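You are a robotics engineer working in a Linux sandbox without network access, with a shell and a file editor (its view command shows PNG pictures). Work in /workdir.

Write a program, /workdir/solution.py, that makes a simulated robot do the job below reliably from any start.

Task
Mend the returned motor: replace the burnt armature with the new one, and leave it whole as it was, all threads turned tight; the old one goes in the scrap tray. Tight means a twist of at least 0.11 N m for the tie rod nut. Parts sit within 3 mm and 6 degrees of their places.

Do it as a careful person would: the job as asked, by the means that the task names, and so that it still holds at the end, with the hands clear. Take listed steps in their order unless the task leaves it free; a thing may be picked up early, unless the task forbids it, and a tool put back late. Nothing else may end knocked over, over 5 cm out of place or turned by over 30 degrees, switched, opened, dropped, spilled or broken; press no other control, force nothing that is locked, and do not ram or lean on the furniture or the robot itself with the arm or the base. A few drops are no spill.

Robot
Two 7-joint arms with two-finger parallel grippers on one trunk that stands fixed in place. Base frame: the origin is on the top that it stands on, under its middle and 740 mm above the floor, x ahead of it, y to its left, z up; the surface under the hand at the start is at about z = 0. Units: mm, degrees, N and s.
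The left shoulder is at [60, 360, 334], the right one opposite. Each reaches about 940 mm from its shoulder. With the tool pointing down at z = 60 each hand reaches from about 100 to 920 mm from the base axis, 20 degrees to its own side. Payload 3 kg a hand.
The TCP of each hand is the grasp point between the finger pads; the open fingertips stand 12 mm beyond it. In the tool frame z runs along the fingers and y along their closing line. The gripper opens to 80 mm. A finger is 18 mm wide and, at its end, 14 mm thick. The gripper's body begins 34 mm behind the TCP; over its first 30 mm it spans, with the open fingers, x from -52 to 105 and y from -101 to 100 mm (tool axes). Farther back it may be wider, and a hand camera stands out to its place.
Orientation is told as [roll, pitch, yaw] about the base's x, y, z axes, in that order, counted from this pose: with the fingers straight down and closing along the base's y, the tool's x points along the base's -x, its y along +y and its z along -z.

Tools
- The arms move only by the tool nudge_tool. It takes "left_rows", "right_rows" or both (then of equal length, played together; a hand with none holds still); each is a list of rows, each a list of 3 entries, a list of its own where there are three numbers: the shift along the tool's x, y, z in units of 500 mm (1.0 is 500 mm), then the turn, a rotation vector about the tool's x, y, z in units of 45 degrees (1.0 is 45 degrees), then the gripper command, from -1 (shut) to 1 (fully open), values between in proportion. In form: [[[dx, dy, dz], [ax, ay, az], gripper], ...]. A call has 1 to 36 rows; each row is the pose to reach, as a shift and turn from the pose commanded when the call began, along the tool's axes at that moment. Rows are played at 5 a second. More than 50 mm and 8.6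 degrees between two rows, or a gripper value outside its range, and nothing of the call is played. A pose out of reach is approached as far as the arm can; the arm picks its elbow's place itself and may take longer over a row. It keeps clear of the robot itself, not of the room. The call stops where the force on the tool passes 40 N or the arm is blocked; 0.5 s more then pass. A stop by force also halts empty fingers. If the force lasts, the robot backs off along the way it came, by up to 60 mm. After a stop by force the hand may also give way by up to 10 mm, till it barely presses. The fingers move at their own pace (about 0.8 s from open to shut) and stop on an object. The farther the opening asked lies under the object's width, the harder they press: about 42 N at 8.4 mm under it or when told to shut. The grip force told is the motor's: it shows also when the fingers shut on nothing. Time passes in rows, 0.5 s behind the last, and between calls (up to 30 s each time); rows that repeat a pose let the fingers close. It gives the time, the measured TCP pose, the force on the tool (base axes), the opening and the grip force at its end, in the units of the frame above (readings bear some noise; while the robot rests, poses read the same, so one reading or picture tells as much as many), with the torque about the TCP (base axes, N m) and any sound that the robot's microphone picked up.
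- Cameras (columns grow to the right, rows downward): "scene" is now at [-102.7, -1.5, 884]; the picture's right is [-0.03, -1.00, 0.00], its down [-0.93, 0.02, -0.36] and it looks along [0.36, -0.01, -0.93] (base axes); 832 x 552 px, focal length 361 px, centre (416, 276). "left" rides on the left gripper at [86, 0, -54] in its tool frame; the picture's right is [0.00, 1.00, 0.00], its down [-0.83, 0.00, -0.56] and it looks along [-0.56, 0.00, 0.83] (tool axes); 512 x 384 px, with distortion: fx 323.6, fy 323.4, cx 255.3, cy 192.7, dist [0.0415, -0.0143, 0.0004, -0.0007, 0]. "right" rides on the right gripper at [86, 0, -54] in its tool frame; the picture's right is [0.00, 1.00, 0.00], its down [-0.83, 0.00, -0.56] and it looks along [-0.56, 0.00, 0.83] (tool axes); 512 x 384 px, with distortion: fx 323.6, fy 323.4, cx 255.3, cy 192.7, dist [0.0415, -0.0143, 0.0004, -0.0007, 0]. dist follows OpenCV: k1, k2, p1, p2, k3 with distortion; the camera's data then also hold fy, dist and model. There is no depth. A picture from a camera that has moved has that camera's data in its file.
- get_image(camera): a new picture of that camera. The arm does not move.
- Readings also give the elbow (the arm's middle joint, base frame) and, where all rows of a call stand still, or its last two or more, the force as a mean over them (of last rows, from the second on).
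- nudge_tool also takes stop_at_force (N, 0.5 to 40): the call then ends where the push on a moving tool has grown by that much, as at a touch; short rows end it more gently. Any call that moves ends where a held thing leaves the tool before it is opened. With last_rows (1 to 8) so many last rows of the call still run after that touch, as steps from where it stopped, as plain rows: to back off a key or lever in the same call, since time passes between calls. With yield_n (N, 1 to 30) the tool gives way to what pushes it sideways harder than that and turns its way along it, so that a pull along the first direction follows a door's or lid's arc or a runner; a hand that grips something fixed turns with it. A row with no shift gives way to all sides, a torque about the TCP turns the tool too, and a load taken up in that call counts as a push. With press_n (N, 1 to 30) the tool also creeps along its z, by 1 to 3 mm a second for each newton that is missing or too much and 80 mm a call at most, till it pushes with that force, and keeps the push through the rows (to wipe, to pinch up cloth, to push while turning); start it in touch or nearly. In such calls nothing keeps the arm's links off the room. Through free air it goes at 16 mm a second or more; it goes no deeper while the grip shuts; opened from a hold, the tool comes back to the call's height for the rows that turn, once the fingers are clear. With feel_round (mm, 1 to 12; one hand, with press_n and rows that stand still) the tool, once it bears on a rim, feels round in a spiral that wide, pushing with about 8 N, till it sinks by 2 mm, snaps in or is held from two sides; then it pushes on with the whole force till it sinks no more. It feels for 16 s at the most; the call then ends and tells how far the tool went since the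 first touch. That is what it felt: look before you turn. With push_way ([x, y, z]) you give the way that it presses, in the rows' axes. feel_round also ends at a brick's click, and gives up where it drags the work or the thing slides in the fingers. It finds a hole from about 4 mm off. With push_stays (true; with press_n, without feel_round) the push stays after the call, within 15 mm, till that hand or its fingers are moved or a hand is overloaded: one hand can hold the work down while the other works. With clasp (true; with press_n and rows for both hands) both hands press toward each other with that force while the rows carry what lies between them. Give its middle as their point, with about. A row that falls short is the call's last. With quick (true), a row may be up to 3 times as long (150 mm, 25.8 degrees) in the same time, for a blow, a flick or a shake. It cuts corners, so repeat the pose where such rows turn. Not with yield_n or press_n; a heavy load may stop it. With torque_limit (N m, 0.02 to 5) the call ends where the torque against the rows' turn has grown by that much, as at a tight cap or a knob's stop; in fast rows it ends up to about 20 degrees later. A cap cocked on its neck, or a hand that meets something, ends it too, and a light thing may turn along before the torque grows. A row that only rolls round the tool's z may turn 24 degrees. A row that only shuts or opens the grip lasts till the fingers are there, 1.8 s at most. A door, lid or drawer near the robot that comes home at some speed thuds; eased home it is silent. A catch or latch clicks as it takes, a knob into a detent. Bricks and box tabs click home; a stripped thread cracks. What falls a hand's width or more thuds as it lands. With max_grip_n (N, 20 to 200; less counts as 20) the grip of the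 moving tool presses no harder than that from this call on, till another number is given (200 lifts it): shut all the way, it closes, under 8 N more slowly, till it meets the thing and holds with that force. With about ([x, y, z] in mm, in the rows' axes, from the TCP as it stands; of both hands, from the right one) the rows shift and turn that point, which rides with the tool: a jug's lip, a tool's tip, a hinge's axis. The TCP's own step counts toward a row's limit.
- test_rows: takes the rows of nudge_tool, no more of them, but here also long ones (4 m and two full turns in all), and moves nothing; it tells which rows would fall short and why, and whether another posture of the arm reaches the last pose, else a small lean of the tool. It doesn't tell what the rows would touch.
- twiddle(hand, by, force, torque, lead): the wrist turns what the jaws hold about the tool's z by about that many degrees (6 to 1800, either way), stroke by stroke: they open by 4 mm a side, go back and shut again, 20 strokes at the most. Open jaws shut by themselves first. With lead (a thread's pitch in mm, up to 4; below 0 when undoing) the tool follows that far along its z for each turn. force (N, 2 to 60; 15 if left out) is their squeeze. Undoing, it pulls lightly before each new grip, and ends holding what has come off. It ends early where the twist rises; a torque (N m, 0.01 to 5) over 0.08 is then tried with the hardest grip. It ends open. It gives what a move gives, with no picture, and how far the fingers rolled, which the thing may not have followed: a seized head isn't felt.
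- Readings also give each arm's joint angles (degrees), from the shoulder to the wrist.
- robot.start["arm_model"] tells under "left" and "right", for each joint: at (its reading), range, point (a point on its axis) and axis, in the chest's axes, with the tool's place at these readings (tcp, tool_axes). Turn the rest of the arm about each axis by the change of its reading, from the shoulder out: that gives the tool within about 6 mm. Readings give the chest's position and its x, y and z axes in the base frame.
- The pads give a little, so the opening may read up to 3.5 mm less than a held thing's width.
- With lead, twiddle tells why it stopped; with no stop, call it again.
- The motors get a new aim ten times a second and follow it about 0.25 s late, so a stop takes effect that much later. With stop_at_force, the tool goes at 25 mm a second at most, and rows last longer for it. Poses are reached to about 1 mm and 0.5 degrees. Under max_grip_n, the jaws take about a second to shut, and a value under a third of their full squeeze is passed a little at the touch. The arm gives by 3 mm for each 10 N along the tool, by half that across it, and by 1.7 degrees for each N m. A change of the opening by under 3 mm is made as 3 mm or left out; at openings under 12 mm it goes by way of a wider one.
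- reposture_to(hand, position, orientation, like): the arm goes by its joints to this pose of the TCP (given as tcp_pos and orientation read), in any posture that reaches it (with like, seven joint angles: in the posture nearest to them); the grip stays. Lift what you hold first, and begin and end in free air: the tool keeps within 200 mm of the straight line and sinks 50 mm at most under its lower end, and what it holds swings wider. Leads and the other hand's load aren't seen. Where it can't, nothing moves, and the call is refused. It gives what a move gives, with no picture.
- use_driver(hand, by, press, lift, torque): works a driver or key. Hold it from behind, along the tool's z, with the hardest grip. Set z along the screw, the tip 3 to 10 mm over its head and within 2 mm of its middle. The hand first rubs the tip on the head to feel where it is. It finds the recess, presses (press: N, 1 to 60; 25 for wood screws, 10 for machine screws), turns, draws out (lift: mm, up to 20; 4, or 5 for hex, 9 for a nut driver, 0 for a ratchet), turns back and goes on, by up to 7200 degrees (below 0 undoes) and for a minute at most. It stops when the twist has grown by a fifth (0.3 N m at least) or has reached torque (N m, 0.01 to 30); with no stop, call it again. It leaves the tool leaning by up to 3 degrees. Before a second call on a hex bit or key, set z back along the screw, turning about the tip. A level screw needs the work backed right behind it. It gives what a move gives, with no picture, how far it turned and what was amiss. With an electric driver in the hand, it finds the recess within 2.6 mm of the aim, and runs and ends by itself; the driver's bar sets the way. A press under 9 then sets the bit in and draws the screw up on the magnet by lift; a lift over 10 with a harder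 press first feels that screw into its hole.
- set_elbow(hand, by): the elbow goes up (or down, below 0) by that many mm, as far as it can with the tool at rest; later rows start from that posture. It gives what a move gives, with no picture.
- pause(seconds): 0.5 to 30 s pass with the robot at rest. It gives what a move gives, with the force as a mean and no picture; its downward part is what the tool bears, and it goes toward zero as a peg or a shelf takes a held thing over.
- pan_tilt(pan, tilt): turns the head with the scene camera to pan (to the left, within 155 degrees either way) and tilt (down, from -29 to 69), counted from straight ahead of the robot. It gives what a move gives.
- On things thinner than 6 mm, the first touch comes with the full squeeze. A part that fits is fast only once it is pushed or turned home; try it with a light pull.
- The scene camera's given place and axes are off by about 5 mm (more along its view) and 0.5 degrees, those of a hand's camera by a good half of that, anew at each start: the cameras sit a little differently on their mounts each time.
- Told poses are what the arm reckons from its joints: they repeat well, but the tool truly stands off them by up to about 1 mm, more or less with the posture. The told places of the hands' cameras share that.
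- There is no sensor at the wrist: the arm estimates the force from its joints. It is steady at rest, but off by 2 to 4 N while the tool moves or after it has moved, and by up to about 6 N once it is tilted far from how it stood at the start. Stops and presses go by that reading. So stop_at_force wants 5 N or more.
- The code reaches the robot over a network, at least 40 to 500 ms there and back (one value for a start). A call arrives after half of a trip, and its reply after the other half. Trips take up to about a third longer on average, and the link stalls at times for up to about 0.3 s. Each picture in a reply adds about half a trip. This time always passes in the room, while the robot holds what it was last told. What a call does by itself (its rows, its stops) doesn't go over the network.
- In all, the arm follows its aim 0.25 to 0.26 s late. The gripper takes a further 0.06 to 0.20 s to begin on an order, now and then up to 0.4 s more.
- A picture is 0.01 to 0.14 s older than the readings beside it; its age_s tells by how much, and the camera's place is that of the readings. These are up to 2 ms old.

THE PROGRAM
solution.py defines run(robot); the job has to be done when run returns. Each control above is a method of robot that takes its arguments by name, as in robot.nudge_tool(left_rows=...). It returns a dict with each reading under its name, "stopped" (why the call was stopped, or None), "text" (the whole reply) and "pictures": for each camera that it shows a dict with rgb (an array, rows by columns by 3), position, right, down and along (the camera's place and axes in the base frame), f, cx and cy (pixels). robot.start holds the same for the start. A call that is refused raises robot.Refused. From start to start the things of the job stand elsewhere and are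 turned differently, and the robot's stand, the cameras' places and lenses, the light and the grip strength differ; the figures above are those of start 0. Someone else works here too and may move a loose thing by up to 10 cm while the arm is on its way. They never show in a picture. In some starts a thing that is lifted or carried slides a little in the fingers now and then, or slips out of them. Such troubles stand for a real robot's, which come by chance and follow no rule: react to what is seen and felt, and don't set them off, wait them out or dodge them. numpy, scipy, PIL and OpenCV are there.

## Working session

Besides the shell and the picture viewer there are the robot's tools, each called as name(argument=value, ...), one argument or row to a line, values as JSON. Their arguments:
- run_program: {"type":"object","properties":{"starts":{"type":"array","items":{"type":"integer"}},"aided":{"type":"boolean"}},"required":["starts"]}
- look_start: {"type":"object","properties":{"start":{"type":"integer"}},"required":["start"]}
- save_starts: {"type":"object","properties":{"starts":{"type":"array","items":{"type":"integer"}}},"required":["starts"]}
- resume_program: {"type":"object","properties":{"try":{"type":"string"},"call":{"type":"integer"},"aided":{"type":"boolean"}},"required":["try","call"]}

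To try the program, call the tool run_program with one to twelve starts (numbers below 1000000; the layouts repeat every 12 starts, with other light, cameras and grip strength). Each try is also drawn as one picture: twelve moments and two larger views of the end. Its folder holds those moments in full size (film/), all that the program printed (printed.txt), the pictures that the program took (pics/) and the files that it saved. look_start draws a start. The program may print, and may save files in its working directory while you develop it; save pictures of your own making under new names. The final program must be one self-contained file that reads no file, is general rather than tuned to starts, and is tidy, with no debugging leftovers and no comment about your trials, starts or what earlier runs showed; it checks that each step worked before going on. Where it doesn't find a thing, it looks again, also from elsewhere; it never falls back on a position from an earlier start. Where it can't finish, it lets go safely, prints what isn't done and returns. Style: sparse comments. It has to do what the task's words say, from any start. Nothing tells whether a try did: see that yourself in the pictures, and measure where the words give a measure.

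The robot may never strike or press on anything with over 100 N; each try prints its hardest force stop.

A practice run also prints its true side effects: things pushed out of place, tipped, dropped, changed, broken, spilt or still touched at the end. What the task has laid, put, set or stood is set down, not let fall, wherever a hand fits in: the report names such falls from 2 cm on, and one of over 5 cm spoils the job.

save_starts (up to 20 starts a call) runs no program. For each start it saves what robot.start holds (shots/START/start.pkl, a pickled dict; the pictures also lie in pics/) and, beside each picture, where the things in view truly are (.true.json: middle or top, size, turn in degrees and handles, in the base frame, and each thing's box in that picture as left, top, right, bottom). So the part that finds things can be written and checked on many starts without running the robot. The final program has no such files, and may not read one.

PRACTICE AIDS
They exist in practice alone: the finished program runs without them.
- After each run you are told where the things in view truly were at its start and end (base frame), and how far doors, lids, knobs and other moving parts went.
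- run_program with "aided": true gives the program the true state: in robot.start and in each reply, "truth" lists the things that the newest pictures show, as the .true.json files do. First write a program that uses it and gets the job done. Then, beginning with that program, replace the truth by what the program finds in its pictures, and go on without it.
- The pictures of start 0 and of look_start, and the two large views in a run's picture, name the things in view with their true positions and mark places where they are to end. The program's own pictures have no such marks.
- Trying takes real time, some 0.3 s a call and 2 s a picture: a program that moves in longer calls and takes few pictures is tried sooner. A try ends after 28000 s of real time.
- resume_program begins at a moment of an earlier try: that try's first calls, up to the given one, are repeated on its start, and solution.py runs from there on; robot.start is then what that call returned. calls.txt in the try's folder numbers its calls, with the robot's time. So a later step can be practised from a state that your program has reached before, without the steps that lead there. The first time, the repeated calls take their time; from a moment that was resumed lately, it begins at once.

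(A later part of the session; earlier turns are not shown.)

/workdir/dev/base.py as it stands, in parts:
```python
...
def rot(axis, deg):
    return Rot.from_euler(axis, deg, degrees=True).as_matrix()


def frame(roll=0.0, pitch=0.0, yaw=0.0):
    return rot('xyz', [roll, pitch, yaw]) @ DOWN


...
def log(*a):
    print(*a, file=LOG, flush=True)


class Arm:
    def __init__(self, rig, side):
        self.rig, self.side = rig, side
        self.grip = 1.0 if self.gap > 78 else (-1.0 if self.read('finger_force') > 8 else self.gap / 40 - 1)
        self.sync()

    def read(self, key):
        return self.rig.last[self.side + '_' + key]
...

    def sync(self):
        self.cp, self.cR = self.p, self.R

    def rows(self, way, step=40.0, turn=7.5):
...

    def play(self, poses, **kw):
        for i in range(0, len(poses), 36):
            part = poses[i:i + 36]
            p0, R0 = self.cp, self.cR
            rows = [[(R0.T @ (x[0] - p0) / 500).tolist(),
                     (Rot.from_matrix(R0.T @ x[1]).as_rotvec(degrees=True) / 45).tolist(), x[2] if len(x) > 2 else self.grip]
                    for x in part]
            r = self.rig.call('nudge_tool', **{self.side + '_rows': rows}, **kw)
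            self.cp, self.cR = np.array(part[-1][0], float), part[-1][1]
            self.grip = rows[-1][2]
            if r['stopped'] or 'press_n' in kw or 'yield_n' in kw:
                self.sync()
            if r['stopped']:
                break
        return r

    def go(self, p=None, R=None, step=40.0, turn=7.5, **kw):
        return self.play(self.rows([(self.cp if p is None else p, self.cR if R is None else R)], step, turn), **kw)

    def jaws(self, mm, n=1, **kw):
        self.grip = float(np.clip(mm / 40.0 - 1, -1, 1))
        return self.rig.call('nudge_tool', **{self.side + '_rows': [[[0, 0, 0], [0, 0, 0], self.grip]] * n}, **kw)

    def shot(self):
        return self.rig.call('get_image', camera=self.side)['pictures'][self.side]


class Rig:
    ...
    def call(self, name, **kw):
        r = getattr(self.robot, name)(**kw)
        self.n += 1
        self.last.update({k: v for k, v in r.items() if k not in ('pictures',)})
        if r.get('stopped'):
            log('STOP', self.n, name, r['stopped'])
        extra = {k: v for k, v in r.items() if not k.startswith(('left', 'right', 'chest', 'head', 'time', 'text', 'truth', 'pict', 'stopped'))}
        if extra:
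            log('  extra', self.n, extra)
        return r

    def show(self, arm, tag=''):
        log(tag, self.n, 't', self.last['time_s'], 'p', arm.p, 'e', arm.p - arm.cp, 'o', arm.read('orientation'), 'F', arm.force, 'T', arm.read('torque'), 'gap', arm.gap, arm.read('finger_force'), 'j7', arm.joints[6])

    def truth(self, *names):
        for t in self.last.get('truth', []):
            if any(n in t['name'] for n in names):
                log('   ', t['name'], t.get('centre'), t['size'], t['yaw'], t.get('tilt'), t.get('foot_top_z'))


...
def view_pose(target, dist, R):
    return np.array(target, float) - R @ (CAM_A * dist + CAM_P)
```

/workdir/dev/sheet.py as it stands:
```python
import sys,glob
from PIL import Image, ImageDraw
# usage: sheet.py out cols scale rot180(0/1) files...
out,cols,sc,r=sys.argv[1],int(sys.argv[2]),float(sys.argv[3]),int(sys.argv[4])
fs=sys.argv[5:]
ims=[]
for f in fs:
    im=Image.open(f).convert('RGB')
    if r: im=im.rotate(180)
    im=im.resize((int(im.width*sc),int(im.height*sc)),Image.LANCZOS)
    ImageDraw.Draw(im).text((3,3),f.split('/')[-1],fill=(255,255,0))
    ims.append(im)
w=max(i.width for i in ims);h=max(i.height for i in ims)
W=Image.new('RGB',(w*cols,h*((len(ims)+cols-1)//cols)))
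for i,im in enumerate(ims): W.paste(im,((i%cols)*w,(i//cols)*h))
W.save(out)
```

run_program(
  starts=[1],
  aided=true,
)

```text
start 1: the program ran to its end; ended at 61 s after 36 calls; force stops 1, the hardest at 44 N; side effects: none; picture: runs/006_start1/film.png
truly, at the start (base frame, mm): motor housing middle [210.0, -150.0, 76.0], turned -90.0 degrees; new armature middle [317.0, -256.0, 15.0], turned 134.0 degrees; brush ring middle [210.0, -150.0, 82.0], turned -90.0 degrees; end shield middle [210.0, -150.0, 101.0], turned -90.0 degrees; tie rod nut middle [210.0, -119.0, 122.0], turned -90.0 degrees; tie rod nut middle [210.0, -181.0, 122.0], turned -90.0 degrees; scrap tray top [251.0, 192.0, 4.0], turned -104.0 degrees; returned motor leaflet middle [504.0, -189.0, 133.0], turned -86.0 degrees; parts bin middle [545.0, -670.0, 35.0], turned -90.0 degrees; scrap tray middle [251.0, 192.0, 15.0], turned -104.0 degrees
truly, at the end (base frame, mm): motor housing middle [209.0, -149.0, 76.0], turned -90.0 degrees; new armature middle [317.0, -256.0, 15.0], turned 134.0 degrees; brush ring middle [209.0, -149.0, 82.0], turned -90.0 degrees; end shield middle [209.0, -150.0, 102.0], turned -90.0 degrees; tie rod nut middle [209.0, -118.0, 123.0], turned -11.0 degrees; tie rod nut middle [210.0, -180.0, 122.0], turned -90.0 degrees; scrap tray top [251.0, 192.0, 4.0], turned -104.0 degrees; returned motor leaflet middle [504.0, -189.0, 133.0], turned -86.0 degrees; scrap tray middle [251.0, 192.0, 15.0], turned -104.0 degrees
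```

```bash
cd /workdir; D=$(ls -d runs/* | tail -1); ls $D; cat $D/log.txt | cut -c1-250; F=($(ls $D/pics/*right.png | tail -n +2)); python3 dev/sheet.py pics/a.png 3 1.0 1 ${F[@]:1:6}
```

```text
calls.txt
film
film.png
log.txt
pics
printed.txt
solution.py
 4 t 9.6 p [ 300.2 -262.8  351.3] e [ 0.2  -0.44  0.13] o [-0.1, -50.0, 90.2] F [ 0.5 -2.5  0.5] T [0.05, 0.11, 0.05] gap 79.9 0.1 j7 -82.5
  extra 5 {'taken': ''}
 6 t 11.0 p [ 300.  -197.8  348.1] e [ 0.   -0.32 -0.57] o [0.0, -49.8, 89.9] F [-1.5 -3.   2. ] T [-0.09, 0.05, -0.12] gap 79.9 0.1 j7 -92.8
  extra 7 {'taken': ''}
  extra 9 {'taken': ''}
  extra 11 {'taken': ''}
STOP 12 nudge_tool stopped in row 4 (right hand): the force on the tool passed its limit at 44 N (the readings are from after the stop) (hand on the other arm); the commanded pose is now the measured one
  extra 12 {'stops so far': '1, the hardest at 44 N'}
  extra 13 {'taken': ''}
  extra 14 {'stops so far': '1, the hardest at 44 N'}
  extra 15 {'stops so far': '1, the hardest at 44 N'}
 15 t 20.1 p [ 266.6 -352.3  287.5] e [26.6 47.7 27.5] o [-0.4, -21.2, 83.7] F [-0.7 -1.1  1.4] T [-0.15, 0.03, -0.12] gap 79.9 0.0 j7 -128.8
  extra 16 {'taken': ''}
  extra 17 {'stops so far': '1, the hardest at 44 N'}
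  extra 18 {'stops so far': '1, the hardest at 44 N'}
  extra 19 {'stops so far': '1, the hardest at 44 N'}
 19 t 27.3 p [ 208.5 -118.2  170.2] e [-1.5  0.8  0.2] o [-0.4, 0.5, -89.6] F [ 0.5 -0.1  0. ] T [0.04, 0.11, -0.08] gap 26.2 0.0 j7 -11.8
  extra 20 {'stops so far': '1, the hardest at 44 N'}
 20 t 30.2 p [ 208.2 -117.9  170. ] e [-1.8  1.1  0. ] o [-0.4, -0.5, -169.5] F [-1.3 -1.2  0.3] T [0.23, -0.08, -0.12] gap 26.2 0.0 j7 -90.0
  extra 21 {'stops so far': '1, the hardest at 44 N'}
 21 t 31.6 p [ 207.6 -117.2  130.3] e [-2.4  1.8  0.3] o [-0.4, -0.4, -169.3] F [-0.6 -1.4  1.5] T [0.18, 0.07, 0.01] gap 26.2 0.1 j7 -84.5
  extra 22 {'stops so far': '1, the hardest at 44 N'}
shut 22 t 33.2 p [ 208.3 -118.2  130.8] e [-1.7  0.8  0.8] o [-0.4, -0.2, -169.2] F [-1.3 -3.4  3.5] T [0.09, 0.08, -0.03] gap 14.3 21.9 j7 -84.1
  extra 23 {'stops so far': '1, the hardest at 44 N'}
turned 23 t 37.0 p [ 209.1 -117.6  131.7] e [-0.9   1.4   1.16] o [0.2, -0.3, 79.2] F [3.5 0.3 3.2] T [0.1, 0.04, 0.02] gap 13.9 21.4 j7 118.7
  extra 24 {'stops so far': '1, the hardest at 44 N'}
  extra 25 {'stops so far': '1, the hardest at 44 N'}
back 25 t 41.6 p [ 208.4 -117.7  131.2] e [-1.6   1.3   0.66] o [-0.2, -0.7, 162.9] F [0.1 0.4 0.5] T [0.13, 0.12, -0.21] gap 24.1 0.1 j7 -132.5
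  extra 26 {'taken': ''}
    end shield [209.0, -150.0, 102.0] [74.0, 45.0, 27.0] -90.0 0 [88.0, 115.0]
    tie rod nut [209.0, -118.0, 122.0] [15.0, 14.0, 14.0] 151.0 0 [115.0, 129.0]
    tie rod nut [210.0, -180.0, 122.0] [15.0, 14.0, 14.0] -90.0 0 [115.0, 129.0]
  extra 27 {'stops so far': '1, the hardest at 44 N'}
shut 27 t 43.4 p [ 208.  -118.   131.1] e [-2.    1.    0.56] o [-0.1, -0.6, 163.1] F [-0.7 -1.6  0.3] T [0.04, 0.15, -0.22] gap 14.6 20.9 j7 -132.3
  extra 28 {'stops so far': '1, the hardest at 44 N'}
turned 28 t 46.6 p [ 209.3 -117.6  132.1] e [-0.7   1.4   1.03] o [0.5, -0.3, 79.4] F [1.9 2.1 2.9] T [0.19, 0.03, -0.07] gap 14.3 20.8 j7 118.9
  extra 29 {'stops so far': '1, the hardest at 44 N'}
  extra 30 {'stops so far': '1, the hardest at 44 N'}
back 30 t 51.2 p [ 208.2 -118.   131.9] e [-1.8   1.    0.83] o [-0.5, -0.4, 162.8] F [ 0.1 -0.1  0. ] T [0.03, 0.18, -0.13] gap 24.1 0.1 j7 -131.6
  extra 31 {'taken': ''}
    end shield [209.0, -150.0, 102.0] [74.0, 45.0, 27.0] -90.0 1 [88.0, 116.0]
    tie rod nut [209.0, -119.0, 123.0] [15.0, 14.0, 14.0] 73.0 0 [116.0, 130.0]
    tie rod nut [209.0, -181.0, 122.0] [15.0, 14.0, 14.0] -90.0 0 [115.0, 129.0]
  extra 32 {'stops so far': '1, the hardest at 44 N'}
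shut 32 t 52.8 p [ 208.2 -118.1  131.9] e [-1.8   0.9   0.83] o [-0.3, -0.4, 163.2] F [-0.6 -2.3 -0.1] T [-0.04, 0.18, -0.11] gap 14.6 21.4 j7 -131.3
  extra 33 {'stops so far': '1, the hardest at 44 N'}
turned 33 t 55.9 p [ 208.4 -117.4  133.2] e [-1.6   1.6   1.59] o [0.4, -0.3, 79.6] F [1.6 0.3 1.7] T [-0.05, -0.06, -0.18] gap 14.6 20.6 j7 119.0
  extra 34 {'stops so far': '1, the hardest at 44 N'}
  extra 35 {'stops so far': '1, the hardest at 44 N'}
back 35 t 60.1 p [ 208.1 -117.5  131.9] e [-1.9   1.5   0.29] o [-0.5, -0.5, 162.7] F [-0.4 -0.5 -0.6] T [0.15, 0.12, -0.11] gap 24.5 0.0 j7 -132.0
  extra 36 {'taken': ''}
    end shield [209.0, -150.0, 102.0] [74.0, 45.0, 27.0] -90.0 1 [88.0, 116.0]
    tie rod nut [209.0, -118.0, 123.0] [15.0, 14.0, 14.0] -11.0 0 [116.0, 130.0]
    tie rod nut [210.0, -180.0, 122.0] [15.0, 14.0, 14.0] -90.0 0 [115.0, 129.0]
```

View /workdir/pics/a.png

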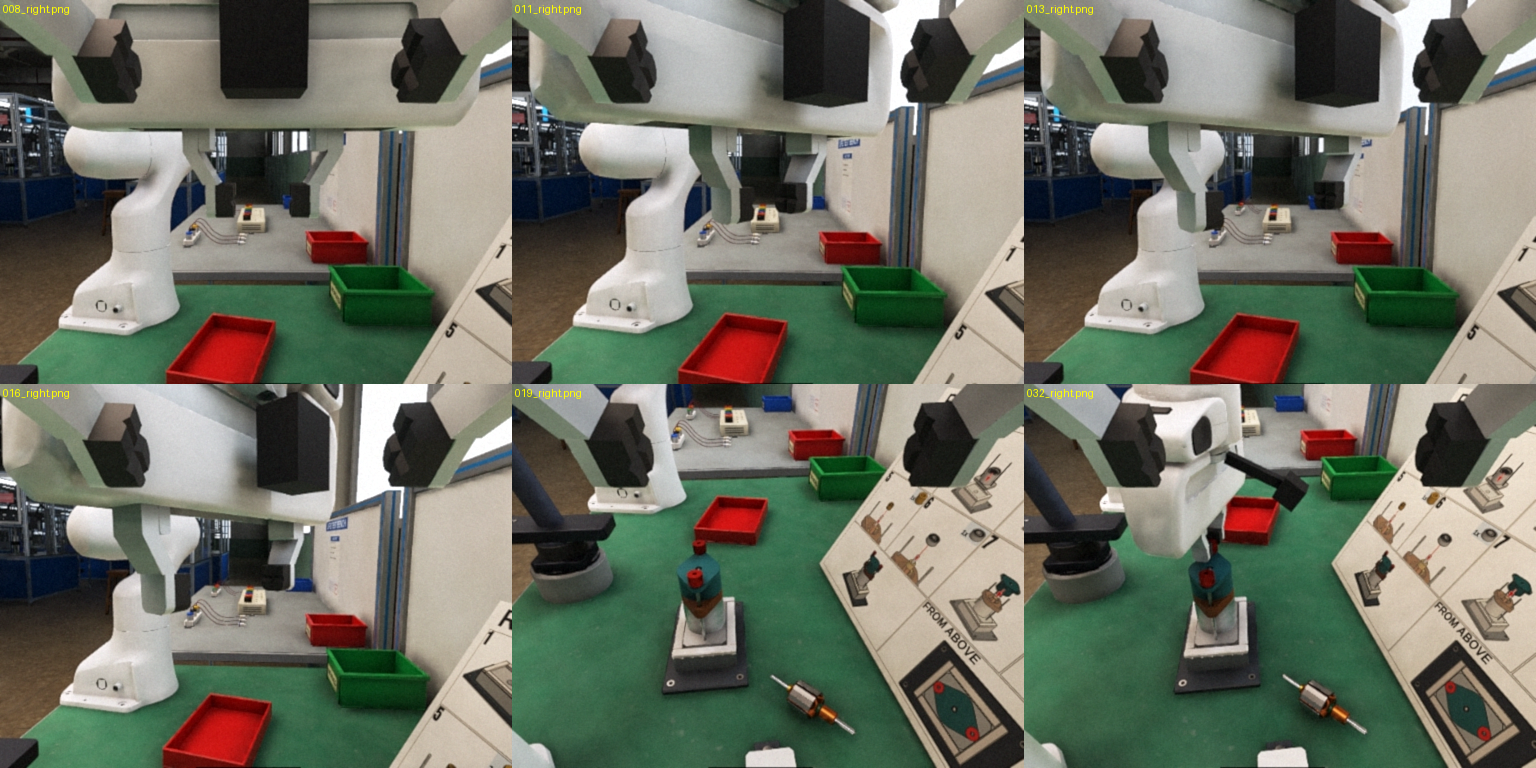

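```bash
cd /workdir
python3 - <<'EOF'
s=open('/workdir/dev/base.py').read()
s=s.replace('''    def sync(self):
        self.cp, self.cR = self.p, self.R
''','''    def sync(self, mm=0.1, deg=0.05):
        self.cp, self.cR = self.p, self.R
        self.P = np.diag([mm ** 2] * 3 + [np.radians(deg) ** 2] * 3)

    def track(self, p, R, free):
        d = p - self.cp
        F = np.eye(6)
        F[:3, 3:] = np.cross(d, np.eye(3))
        self.P = F @ self.P @ F.T + np.diag([1e-3] * 3 + [1e-8] * 3)
        moved = np.linalg.norm(d) > 4 or np.trace(R.T @ self.cR) < 2.99
        self.cp, self.cR = p, R
        if free and moved:
            z = np.r_[self.p - p, Rot.from_matrix(self.R @ R.T).as_rotvec()]
            if np.linalg.norm(z[:3]) > 6 or np.linalg.norm(z[3:]) > 0.04:
                log('  short', z)
                return
            K = self.P @ np.linalg.inv(self.P + np.diag([0.3] * 3 + [np.radians(0.3) ** 2] * 3))
            x = K @ z
            self.P = self.P - K @ self.P
            self.cp, self.cR = p + x[:3], Rot.from_rotvec(x[3:]).as_matrix() @ R
''')
s=s.replace('''        self.sync()

    def read''','''        self.sync(0.5, 0.25)

    def read''')
s=s.replace('def play(self, poses, **kw):','def play(self, poses, free=True, **kw):')
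s=s.replace('''            self.cp, self.cR = np.array(part[-1][0], float), part[-1][1]
            self.grip = rows[-1][2]
            if r['stopped'] or 'press_n' in kw or 'yield_n' in kw:
                self.sync()
            if r['stopped']:
                break
''','''            self.grip = rows[-1][2]
            if r['stopped']:
                break
            if 'press_n' in kw or 'yield_n' in kw:
                self.sync(1.0, 0.3)
            else:
                self.track(np.array(part[-1][0], float), part[-1][1], free)
''')
s=s.replace('''            log('STOP', self.n, name, r['stopped'])
''','''            log('STOP', self.n, name, r['stopped'])
            self.left.sync(0.3, 0.15)
            self.right.sync(0.3, 0.15)
        elif name in ('twiddle', 'reposture_to', 'set_elbow'):
            getattr(self, kw['hand']).sync(0.6, 0.3)
''')
s=s.replace("'pict', 'stopped')","'pict', 'stop', 'taken')")
open('/workdir/dev/base.py','w').write(s)
EOF
cat > /tmp/main.py <<'EOF'

def run(robot):
    g = Rig(robot)
    a, b = g.left, g.right
    b.go([240, -430, 260], frame(0, -10, 80)); g.show(b); b.shot()
    a.go([250, -60, 330], frame(0, 0, -45))
    a.jaws(26)
    n = np.array([210, -119, 130.])
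    R = frame(0, 0, -90)
    a.go(n + [0, 0, 40], R); g.show(a)
    a.go(n + [0, 0, 10], R); g.show(a)
    a.go(n, R, step=10); g.show(a)
    for k in range(4):
        r = g.call('twiddle', hand='left', by=-1440, force=25, lead=-0.7); g.show(a, 'tw')
        b.shot(); g.truth('nut', 'shield', 'hous')
        if a.read('finger_force') > 5:
            break
    log(r['text'])
    a.go(a.cp + [0, 0, 25], step=5); g.show(a); a.shot(); b.shot(); g.truth('nut', 'shield', 'hous')
EOF
cat dev/base.py /tmp/main.py > solution.py
```

```text
(no output)
```

run_program(
  starts=[1],
  aided=true,
)

```text
start 1: the program ran to its end; ended at 191 s after 16 calls; force stops 0; side effects: none; picture: runs/007_start1/film.png
truly, at the start (base frame, mm): motor housing middle [210.0, -150.0, 76.0], turned -90.0 degrees; new armature middle [317.0, -256.0, 15.0], turned 134.0 degrees; brush ring middle [210.0, -150.0, 82.0], turned -90.0 degrees; end shield middle [210.0, -150.0, 101.0], turned -90.0 degrees; tie rod nut middle [210.0, -119.0, 122.0], turned -90.0 degrees; tie rod nut middle [210.0, -181.0, 122.0], turned -90.0 degrees; scrap tray top [251.0, 192.0, 4.0], turned -104.0 degrees; returned motor leaflet middle [504.0, -189.0, 133.0], turned -86.0 degrees; parts bin middle [545.0, -670.0, 35.0], turned -90.0 degrees; scrap tray middle [251.0, 192.0, 15.0], turned -104.0 degrees
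truly, at the end (base frame, mm): motor housing middle [210.0, -150.0, 76.0], turned -90.0 degrees; new armature middle [317.0, -256.0, 15.0], turned 134.0 degrees; brush ring middle [210.0, -150.0, 82.0], turned -90.0 degrees; end shield middle [210.0, -150.0, 102.0], turned -90.0 degrees; tie rod nut middle [210.0, -119.0, 126.0], turned 20.0 degrees; tie rod nut middle [211.0, -181.0, 122.0], turned -90.0 degrees; burnt armature middle [210.0, -150.0, 64.0], turned -90.0 degrees; scrap tray top [251.0, 192.0, 4.0], turned -104.0 degrees; returned motor leaflet middle [504.0, -189.0, 133.0], turned -86.0 degrees; scrap tray middle [251.0, 192.0, 15.0], turned -104.0 degrees; parts bin middle [545.0, -670.0, 35.0], turned -90.0 degrees
```

```bash
cd /workdir; D=$(ls -d runs/* | tail -1); grep -v -E '^(right|chest|head|left)' $D/log.txt | cut -c1-250; cat $D/calls.txt | tail -8
```

```text
  short [27.9   7.8   4.9  -0.02  0.02 -0.22]
 1 t 2.7 p [ 267.9 -422.2  264.9] e [27.9  7.8  4.9] o [0.8, -8.5, 67.2] F [ 1.3 -0.8  1.1] T [0.01, 0.26, 0.02] gap 79.9 0.1 j7 -44.4
 5 t 8.4 p [ 210.2 -119.4  169.8] e [ 0.1  -0.18 -0.14] o [-0.2, 0.1, -89.9] F [0.  0.3 0.6] T [0.05, 0.07, -0.03] gap 26.2 0.0 j7 -14.6
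 6 t 9.3 p [ 210.2 -119.9  140.5] e [ 0.14 -0.5   0.32] o [-0.1, 0.0, -89.7] F [-0.1  1.3  0.4] T [-0.08, 0.09, -0.06] gap 26.2 0.0 j7 -12.5
 7 t 10.4 p [ 210.4 -118.6  130.6] e [0.35 0.29 0.47] o [-0.2, 0.0, -90.2] F [ 0.6  0.6 -0.1] T [0.05, 0.22, -0.1] gap 26.2 0.0 j7 -12.4
  extra 8 {'fingers rolled': -840.0, 'strokes': 6}
tw 8 t 73.8 p [ 211.1 -119.2  131.1] e [0. 0. 0.] o [-0.2, 0.2, 29.9] F [-0.3  0.  -0.8] T [0.16, 0.12, -0.1] gap 24.1 0.1 j7 106.1
    motor housing [210.0, -149.0, 76.0] [76.0, 48.0, 92.0] -90.0 0 [30.0, 122.0]
    end shield [210.0, -150.0, 102.0] [74.0, 45.0, 27.0] -90.0 1 [88.0, 116.0]
    tie rod nut [211.0, -118.0, 124.0] [15.0, 14.0, 14.0] 30.0 0 [117.0, 131.0]
    tie rod nut [210.0, -180.0, 122.0] [15.0, 14.0, 14.0] -90.0 0 [115.0, 129.0]
  extra 10 {'fingers rolled': -890.0, 'strokes': 6}
tw 10 t 145.1 p [ 210.6 -119.2  132.8] e [0. 0. 0.] o [0.1, -0.3, 20.2] F [-0.7  0.   1. ] T [0.16, 0.05, -0.03] gap 24.1 0.2 j7 98.4
    motor housing [211.0, -149.0, 76.0] [76.0, 48.0, 92.0] -90.0 0 [30.0, 122.0]
    end shield [211.0, -150.0, 102.0] [74.0, 45.0, 27.0] -90.0 1 [88.0, 116.0]
    tie rod nut [211.0, -118.0, 125.0] [15.0, 14.0, 14.0] -160.0 0 [118.0, 132.0]
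    tie rod nut [211.0, -180.0, 122.0] [15.0, 14.0, 14.0] -90.0 0 [115.0, 129.0]
STOP 12 twiddle it has come off its thread and is still held
  extra 12 {'fingers rolled': -540.0, 'strokes': 4}
tw 12 t 188.2 p [ 210.2 -119.7  137.7] e [0. 0. 0.] o [0.4, -0.3, 20.3] F [-0.2  0.9 -0.4] T [-0.07, 0.13, -0.07] gap 14.3 22.2 j7 98.3
    motor housing [210.0, -150.0, 76.0] [76.0, 48.0, 92.0] -90.0 0 [30.0, 122.0]
    end shield [210.0, -150.0, 102.0] [74.0, 45.0, 27.0] -90.0 1 [88.0, 116.0]
    tie rod nut [210.0, -119.0, 131.0] [15.0, 14.0, 14.0] 20.0 1 [124.0, 138.0]
    tie rod nut [211.0, -181.0, 122.0] [15.0, 14.0, 14.0] -90.0 0 [115.0, 129.0]
time_s: 188.2
fingers rolled: -540.0
strokes: 4
stopped: it has come off its thread and is still held
 14 t 190.2 p [ 209.9 -119.2  163.5] e [-0.23  0.38  0.61] o [0.4, -0.3, 20.3] F [ 0.   0.5 -1. ] T [0.09, 0.09, -0.22] gap 26.2 0.0 j7 96.6
    motor housing [210.0, -150.0, 76.0] [76.0, 48.0, 92.0] -90.0 0 [30.0, 122.0]
    end shield [210.0, -150.0, 102.0] [74.0, 45.0, 27.0] -90.0 1 [88.0, 116.0]
    tie rod nut [210.0, -119.0, 126.0] [15.0, 14.0, 14.0] 20.0 0 [119.0, 133.0]
    tie rod nut [211.0, -181.0, 122.0] [15.0, 14.0, 14.0] -90.0 0 [115.0, 129.0]
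9 74.0 s get_image
10 145.1 s twiddle
11 145.3 s get_image
12 188.2 s twiddle
13 188.4 s get_image
14 190.2 s nudge_tool
15 190.4 s get_image
16 190.8 s get_image
```

```bash
cd /workdir
cat > /tmp/main.py <<'EOF'

def run(robot):
    g = Rig(robot)
    a, b = g.left, g.right
    R = frame(0, 0, -20)
    def put(x, y, z, w, R=R):
        a.go([a.cp[0], a.cp[1], 175], step=8); g.show(a, 'lifted'); a.shot(); g.truth('')
        a.go([x, y, 175], R); a.go([x, y, z + 8]); a.go([x, y, z - 4], step=2, stop_at_force=6, free=False); g.show(a, 'down')
        a.jaws(w); a.go([x, y, 175])
    a.go([210, -119, 163], R); a.go([210, -119, 134], step=10); a.jaws(0, max_grip_n=25)
    put(130, -60, 15, 26)
    n = np.array([210, -181, 130.])
    a.go(n + [0, 0, 45], frame(0, 0, -90)); a.go(None, frame(0, 0, -250)); a.go(n, step=10); g.show(a)
    op = 23 / 40 - 1
    for k in range(10):
        p0, R0 = a.cp, a.cR
        up = np.array([0, 0, 0.7 / 360])
        rows = [(p0, R0, -1)] + [(p0 + up * 22 * i, rot('z', 22 * i) @ R0, -1) for i in range(1, 13)]
        p1, R1, _ = rows[-1]
        if k < 9:
            rows += [(p1, R1, -1), (p1, R1, op)] + [(p1, rot('z', -22 * i) @ R1, op) for i in range(1, 13)]
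        a.play(rows, free=k < 9); g.show(a, 'stroke')
    put(130, -20, 15, 26)
    a.jaws(70)
    a.go([210, -150, 175], frame(0, 0, -90)); a.shot(); a.go([210, -150, 110], step=10); g.show(a); a.jaws(0); g.show(a); a.shot()
    a.go([210, -150, 125], step=2, free=False); g.show(a); a.shot()
    put(200, -20, 22, 70, frame(0, 0, -90))
    m = np.array([210, -150, 100.])
    for R, d, t in [(frame(0, 0, -90), 150, m), (frame(0, 34, -90), 150, m), (frame(0, -25, -90), 150, m), (frame(0, -25, -45), 150, m), (frame(0, 0, 0), 150, m)]:
        a.go(view_pose(t, d, R), R); g.show(a); a.shot()
    g.truth('')
EOF
sed -i "s/if any(n in t\['name'\] for n in names):/if any(n in t['name'] for n in names) and not any(n in t['name'] for n in ('leaflet', 'bin', 'tray')):/" dev/base.py
cat dev/base.py /tmp/main.py > solution.py
```

```text
(no output)
```

resume_program(
  try="runs/007_start1",
  call=16,
  aided=true,
)

```text
start 1: the program ran to its end; ended at 328 s after 55 calls; force stops 0; side effects: none; picture: runs/008_start1/film.png
truly, at the start (base frame, mm): motor housing middle [210.0, -150.0, 76.0], turned -90.0 degrees; new armature middle [317.0, -256.0, 15.0], turned 134.0 degrees; brush ring middle [210.0, -150.0, 82.0], turned -90.0 degrees; end shield middle [210.0, -150.0, 101.0], turned -90.0 degrees; tie rod nut middle [210.0, -119.0, 122.0], turned -90.0 degrees; tie rod nut middle [210.0, -181.0, 122.0], turned -90.0 degrees; scrap tray top [251.0, 192.0, 4.0], turned -104.0 degrees; returned motor leaflet middle [504.0, -189.0, 133.0], turned -86.0 degrees; parts bin middle [545.0, -670.0, 35.0], turned -90.0 degrees; scrap tray middle [251.0, 192.0, 15.0], turned -104.0 degrees
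truly, at the end (base frame, mm): motor housing middle [210.0, -150.0, 76.0], turned -90.0 degrees; new armature middle [317.0, -256.0, 15.0], turned 134.0 degrees; brush ring middle [210.0, -149.0, 82.0], turned -90.0 degrees; end shield middle [210.0, -150.0, 102.0], turned -90.0 degrees; tie rod nut middle [130.0, -60.0, 7.0], turned 19.0 degrees; tie rod nut middle [130.0, -19.0, 7.0], turned -18.0 degrees; burnt armature middle [210.0, -150.0, 64.0], turned -90.0 degrees; scrap tray top [251.0, 192.0, 4.0], turned -104.0 degrees; returned motor leaflet middle [504.0, -189.0, 133.0], turned -86.0 degrees; scrap tray middle [251.0, 192.0, 15.0], turned -104.0 degrees; parts bin middle [545.0, -670.0, 35.0], turned -90.0 degrees
```

```bash
cd /workdir; D=$(ls -d runs/* | tail -1); grep -v -E '^    (new|motor|tie)' $D/log.txt | cut -c1-200; F=($(ls $D/pics/*left.png | tail -9)); python3 dev/sheet.py pics/a.png 3 1.1 1 ${F[@]}
```

```text
lifted 4 t 197.5 p [ 210.  -119.5  175.3] e [ 0.07 -0.38  0.23] o [0.1, -0.2, -19.8] F [-0.4 -0.3 -2. ] T [0.11, 0.15, -0.19] gap 13.9 22.0 j7 56.4
    brush ring [211.0, -150.0, 82.0] [74.0, 44.0, 12.0] -90.0 0 [76.0, 88.0]
    end shield [211.0, -150.0, 102.0] [74.0, 45.0, 27.0] -90.0 1 [88.0, 116.0]
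    burnt armature [211.0, -151.0, 64.0] [30.0, 30.0, 100.0] -90.0 0 [14.0, 115.0]
STOP 8 nudge_tool stopped in row 7 (left hand): the force on the tool changed by as much as was asked; the commanded pose now lies on the row's line, as far along as the tool got
down 8 t 204.7 p [129.4 -60.1  14.9] e [0. 0. 0.] o [0.2, 0.2, -19.8] F [-0.2  0.5  2.3] T [0.01, 0.12, -0.04] gap 13.9 22.2 j7 115.2
 13 t 217.2 p [ 209.7 -181.2  130.4] e [-0.23 -0.16  0.33] o [0.2, 0.0, 109.9] F [-0.8 -0.7  1. ] T [0.14, 0.05, -0.02] gap 26.2 0.0 j7 -130.4
stroke 14 t 225.0 p [ 210.4 -180.9  130.8] e [0.47 0.14 0.22] o [0.0, 0.2, 109.7] F [-1.1 -0.3  0.3] T [0.18, 0.01, -0.11] gap 22.4 0.0 j7 -132.6
stroke 15 t 231.7 p [ 210.5 -180.8  131.2] e [0.57 0.24 0.1 ] o [0.0, 0.4, 109.7] F [-0.2 -0.5  0.4] T [0.06, 0.18, -0.1] gap 22.4 0.0 j7 -132.9
stroke 16 t 238.4 p [ 210.3 -180.8  131.6] e [ 0.37  0.24 -0.01] o [-0.2, 0.2, 109.5] F [0.1 0.  0.5] T [0.1, 0.11, -0.13] gap 23.1 0.0 j7 -133.4
stroke 17 t 245.1 p [ 210.6 -180.8  132.6] e [0.67 0.24 0.48] o [-0.1, 0.2, 109.6] F [-0.5  0.8  0.5] T [0.03, 0.07, -0.19] gap 23.5 0.0 j7 -133.7
stroke 18 t 251.8 p [ 210.4 -181.3  132.9] e [ 0.47 -0.26  0.26] o [0.3, 0.2, 109.7] F [-0.6  1.1  0.4] T [-0.13, 0.04, -0.12] gap 22.4 0.1 j7 -133.9
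stroke 19 t 258.5 p [ 209.7 -180.9  133.9] e [-0.23  0.14  0.75] o [-0.1, 0.1, 109.8] F [-0.8 -0.1  0.6] T [0.01, 0.02, -0.01] gap 23.1 0.1 j7 -133.9
stroke 20 t 265.0 p [ 210.2 -181.   133.6] e [ 0.27  0.04 -0.06] o [-0.1, 0.3, 109.5] F [-1.4  0.2  1.1] T [0.13, -0.07, -0.06] gap 23.1 0.0 j7 -134.2
stroke 21 t 271.7 p [ 210.  -181.4  134.7] e [ 0.07 -0.36  0.52] o [-0.2, 0.1, 109.4] F [-1.7 -0.6  1.1] T [0.11, -0.03, -0.18] gap 22.4 0.0 j7 -134.4
stroke 22 t 278.6 p [ 210.  -180.7  135. ] e [0.07 0.34 0.31] o [-0.2, 0.1, 109.6] F [0.2 1.1 0.2] T [-0.2, 0.05, 0.13] gap 23.5 0.2 j7 -134.2
stroke 23 t 282.3 p [ 210.  -181.2  135.2] e [ 0.07 -0.16 -0.  ] o [0.0, -0.3, 13.9] F [0.2 1.3 0.8] T [-0.08, 0.16, -0.16] gap 13.9 22.8 j7 111.6
lifted 24 t 284.0 p [ 210.3 -180.7  175.4] e [0.3  0.26 0.32] o [0.0, -0.1, 14.0] F [ 0.4  1.7 -0.8] T [-0.05, 0.26, -0.17] gap 13.9 23.1 j7 107.8
    brush ring [210.0, -149.0, 82.0] [74.0, 44.0, 12.0] -90.0 0 [76.0, 88.0]
    end shield [210.0, -150.0, 102.0] [74.0, 45.0, 27.0] -90.0 0 [88.0, 115.0]
    burnt armature [210.0, -150.0, 64.0] [30.0, 30.0, 100.0] -90.0 0 [14.0, 115.0]
  short [ 0.2 -0.2 14.8 -0.  -0.  -0. ]
down 28 t 289.7 p [130.4 -20.1  38. ] e [ 0.4 -0.1 27. ] o [-0.1, -0.1, -20.1] F [-0.1  0.9 -0.5] T [0.0, 0.12, -0.08] gap 13.9 22.5 j7 99.9
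  short [-0.5 -0.6 27.   0.  -0.  -0. ]
  short [ 0.  -0.3 26.7  0.   0.   0. ]
  short [ 0.   0.2 26.7 -0.  -0.   0. ]
 34 t 299.7 p [ 210.  -149.8  136.7] e [ 0.   0.2 26.7] o [0.0, 0.0, -90.0] F [0.2 0.2 0.9] T [0.12, 0.08, -0.16] gap 70.0 0.0 j7 5.0
 35 t 302.4 p [ 210.3 -149.7  136.5] e [ 0.3  0.3 26.5] o [0.0, 0.0, -89.9] F [ 0.1 -0.1  1. ] T [0.13, 0.08, -0.17] gap 0.0 4.4 j7 5.0
 37 t 304.9 p [ 210.3 -149.9  151.7] e [ 0.3  0.1 26.7] o [0.0, 0.0, -89.9] F [-0.4  0.6 -1.2] T [0.04, 0.02, -0.25] gap 0.0 4.9 j7 3.3
  short [-0.1  0.3 26.7 -0.  -0.   0. ]
lifted 39 t 307.4 p [ 209.9 -149.7  201.7] e [-0.1  0.3 26.7] o [0.0, 0.0, -89.9] F [-1.8 -0.4 -1. ] T [0.17, -0.06, -0.22] gap 0.0 4.7 j7 -3.0
    brush ring [210.0, -149.0, 82.0] [74.0, 44.0, 12.0] -90.0 0 [76.0, 88.0]
    end shield [210.0, -150.0, 102.0] [74.0, 45.0, 27.0] -90.0 0 [88.0, 115.0]
    burnt armature [210.0, -150.0, 64.0] [30.0, 30.0, 100.0] -90.0 0 [14.0, 115.0]
  short [ 0.4   0.2  27.1  -0.01 -0.   -0.  ]
  short [-0.5  0.6 26.2 -0.  -0.  -0. ]
down 43 t 312.9 p [199.7 -19.9  44.7] e [-0.3  0.1 26.7] o [0.0, -0.2, -90.0] F [-1.7 -1.2  1.9] T [0.09, -0.02, -0.12] gap 0.0 4.3 j7 16.0
  short [ 0.  -0.2 26.5 -0.  -0.  -0. ]
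  short [-0.3  -0.05 26.82  0.01 -0.   -0.  ]
 46 t 318.0 p [ 209.7 -151.6  196.8] e [-0.3  -0.05 26.82] o [0.1, 0.3, -90.0] F [-1.   1.9  0.7] T [-0.06, 0.05, -0.11] gap 70.4 0.0 j7 -0.4
  short [-0.2   0.21 26.55  0.   -0.   -0.  ]
 48 t 320.1 p [ 209.8 -190.2  183.7] e [-0.2   0.21 26.55] o [0.0, 34.1, -90.2] F [-0.2  1.3  0.6] T [-0.16, -0.01, -0.07] gap 70.4 0.0 j7 5.2
  short [ 0.   -0.07 26.53 -0.   -0.   -0.  ]
 50 t 322.7 p [ 210.  -121.9  190.6] e [ 0.   -0.07 26.53] o [0.2, -25.1, -90.1] F [ 0.5 -0.9  1.8] T [0.17, 0.2, -0.11] gap 70.4 0.1 j7 -10.8
  short [ 0.02  0.08 26.93 -0.   -0.   -0.  ]
 52 t 325.1 p [ 190.1 -130.   191. ] e [ 0.02  0.08 26.93] o [0.0, -25.2, -45.1] F [ 0.4 -0.9  1.1] T [0.23, 0.37, -0.09] gap 70.4 0.1 j7 75.4
  short [ 0.05 -0.4  26.72  0.01  0.    0.  ]
 54 t 327.4 p [ 211.6 -150.4  196.7] e [ 0.05 -0.4  26.72] o [0.3, 0.1, 0.1] F [-0.8  0.3  0.6] T [0.04, 0.1, -0.02] gap 70.4 0.2 j7 80.8
    brush ring [210.0, -149.0, 82.0] [74.0, 44.0, 12.0] -90.0 0 [76.0, 88.0]
    end shield [210.0, -150.0, 102.0] [74.0, 45.0, 27.0] -90.0 0 [88.0, 115.0]
    burnt armature [210.0, -150.0, 64.0] [30.0, 30.0, 100.0] -90.0 0 [14.0, 115.0]
```

View /workdir/pics/a.png

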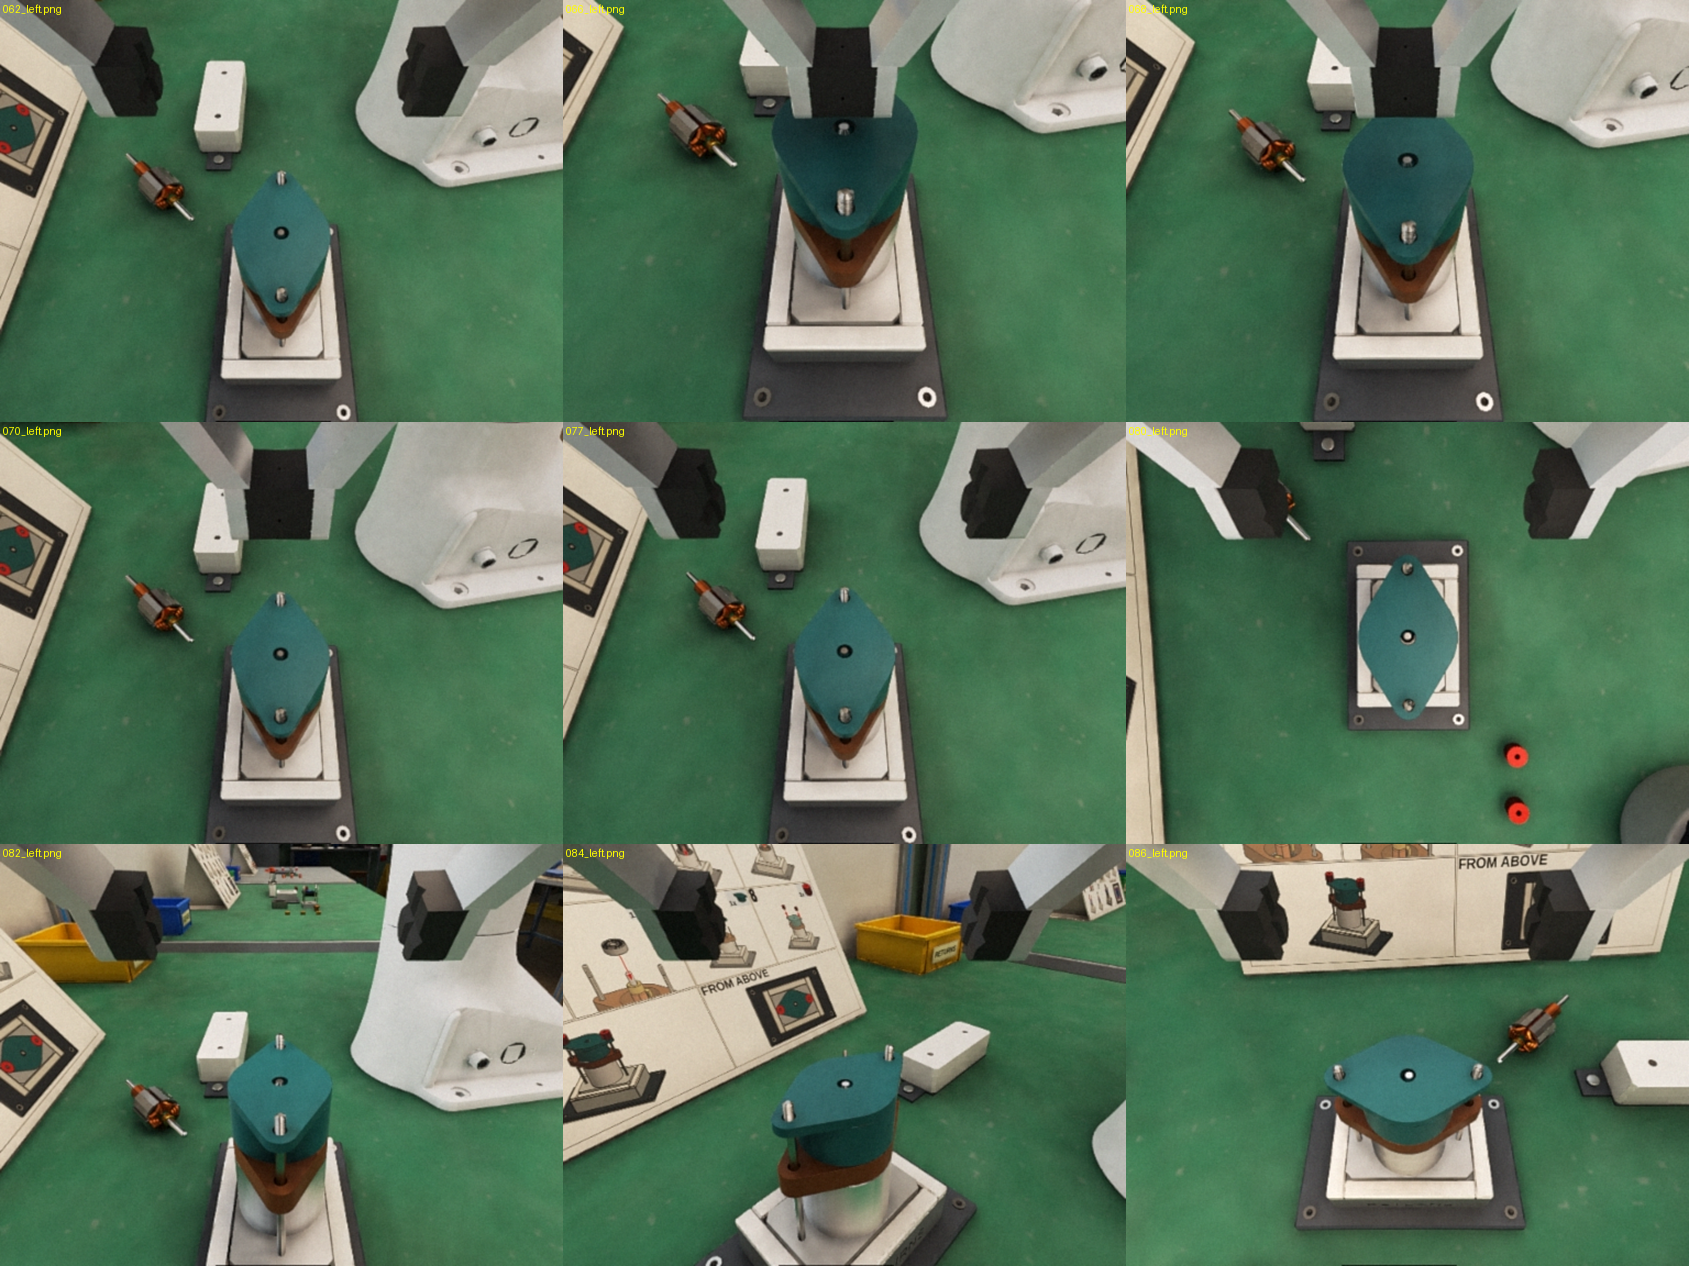

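```bash
cd /workdir
tail -3 runs/008_start1/calls.txt
python3 - <<'EOF'
s=open('/workdir/dev/base.py').read()
s=s.replace('''                log('  short', z)
''','''                log('  short', z)
                self.sync(0.6, 0.3)
''')
s=s.replace('''        extra = {k: v''','''        odd = [t for t in r['text'].split('\\n') if not t.startswith(('left_', 'right_', 'chest', 'head', 'time_s', 'stop', 'taken', 'left joints', 'right joints', 'pictures'))]
        if odd:
            log('  text', self.n, odd)
        extra = {k: v''')
s=s.replace('''        if extra:
            log('  extra', self.n, extra)
''','')
open('/workdir/dev/base.py','w').write(s)
EOF
cat > /tmp/main.py <<'EOF'

def run(robot):
    g = Rig(robot)
    a, b = g.left, g.right
    def put(x, y, z, w, R):
        a.go([a.cp[0], a.cp[1], 175], step=8); g.show(a, 'lifted'); a.shot(); g.truth('')
        a.go([x, y, 175], R); a.go([x, y, z + 8]); a.go([x, y, z - 4], step=2, stop_at_force=6, free=False); g.show(a, 'down')
        a.jaws(w); a.go([x, y, 175])
    a.go([210, -150, 175], frame(0, 0, -90)); a.go([210, -150, 110], step=10); g.show(a); a.jaws(0); g.show(a); a.shot()
    a.go([210, -150, 125], step=2, free=False); g.show(a); a.shot()
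    put(230, -30, 22, 70, frame(0, 0, -90))
    m = np.array([210, -150, 100.])
    for R, d, t in [(frame(0, 0, -90), 150, m), (frame(0, 34, -90), 150, m), (frame(0, -25, -90), 150, m), (frame(0, -25, -45), 150, m), (frame(0, 0, 0), 150, m)]:
        a.go(view_pose(t, d, R), R); g.show(a); a.shot()
    g.truth('')
EOF
cat dev/base.py /tmp/main.py > solution.py
```

```text
69 325.3 s get_image
70 327.4 s nudge_tool
71 327.6 s get_image
```

resume_program(
  try="runs/008_start1",
  call=70,
  aided=true,
)

```text
start 1: the program ran to its end; ended at 359 s after 23 calls; force stops 0; side effects: none; picture: runs/009_start1/film.png
truly, at the start (base frame, mm): motor housing middle [210.0, -150.0, 76.0], turned -90.0 degrees; new armature middle [317.0, -256.0, 15.0], turned 134.0 degrees; brush ring middle [210.0, -150.0, 82.0], turned -90.0 degrees; end shield middle [210.0, -150.0, 101.0], turned -90.0 degrees; tie rod nut middle [210.0, -119.0, 122.0], turned -90.0 degrees; tie rod nut middle [210.0, -181.0, 122.0], turned -90.0 degrees; scrap tray top [251.0, 192.0, 4.0], turned -104.0 degrees; returned motor leaflet middle [504.0, -189.0, 133.0], turned -86.0 degrees; parts bin middle [545.0, -670.0, 35.0], turned -90.0 degrees; scrap tray middle [251.0, 192.0, 15.0], turned -104.0 degrees
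truly, at the end (base frame, mm): motor housing middle [210.0, -150.0, 76.0], turned -90.0 degrees; new armature middle [317.0, -256.0, 15.0], turned 134.0 degrees; brush ring middle [210.0, -149.0, 82.0], turned -90.0 degrees; brass spacer middle [210.0, -150.0, 98.0], turned -90.0 degrees; rear bearing middle [210.0, -150.0, 106.0], turned -90.0 degrees; end shield middle [230.0, -30.0, 14.0], turned -90.0 degrees; tie rod nut middle [130.0, -60.0, 7.0], turned 19.0 degrees; tie rod nut middle [130.0, -19.0, 7.0], turned -19.0 degrees; burnt armature middle [210.0, -150.0, 64.0], turned -90.0 degrees; scrap tray top [251.0, 192.0, 4.0], turned -104.0 degrees; returned motor leaflet middle [504.0, -189.0, 133.0], turned -86.0 degrees; scrap tray middle [251.0, 192.0, 15.0], turned -104.0 degrees; parts bin middle [545.0, -670.0, 35.0], turned -90.0 degrees
```

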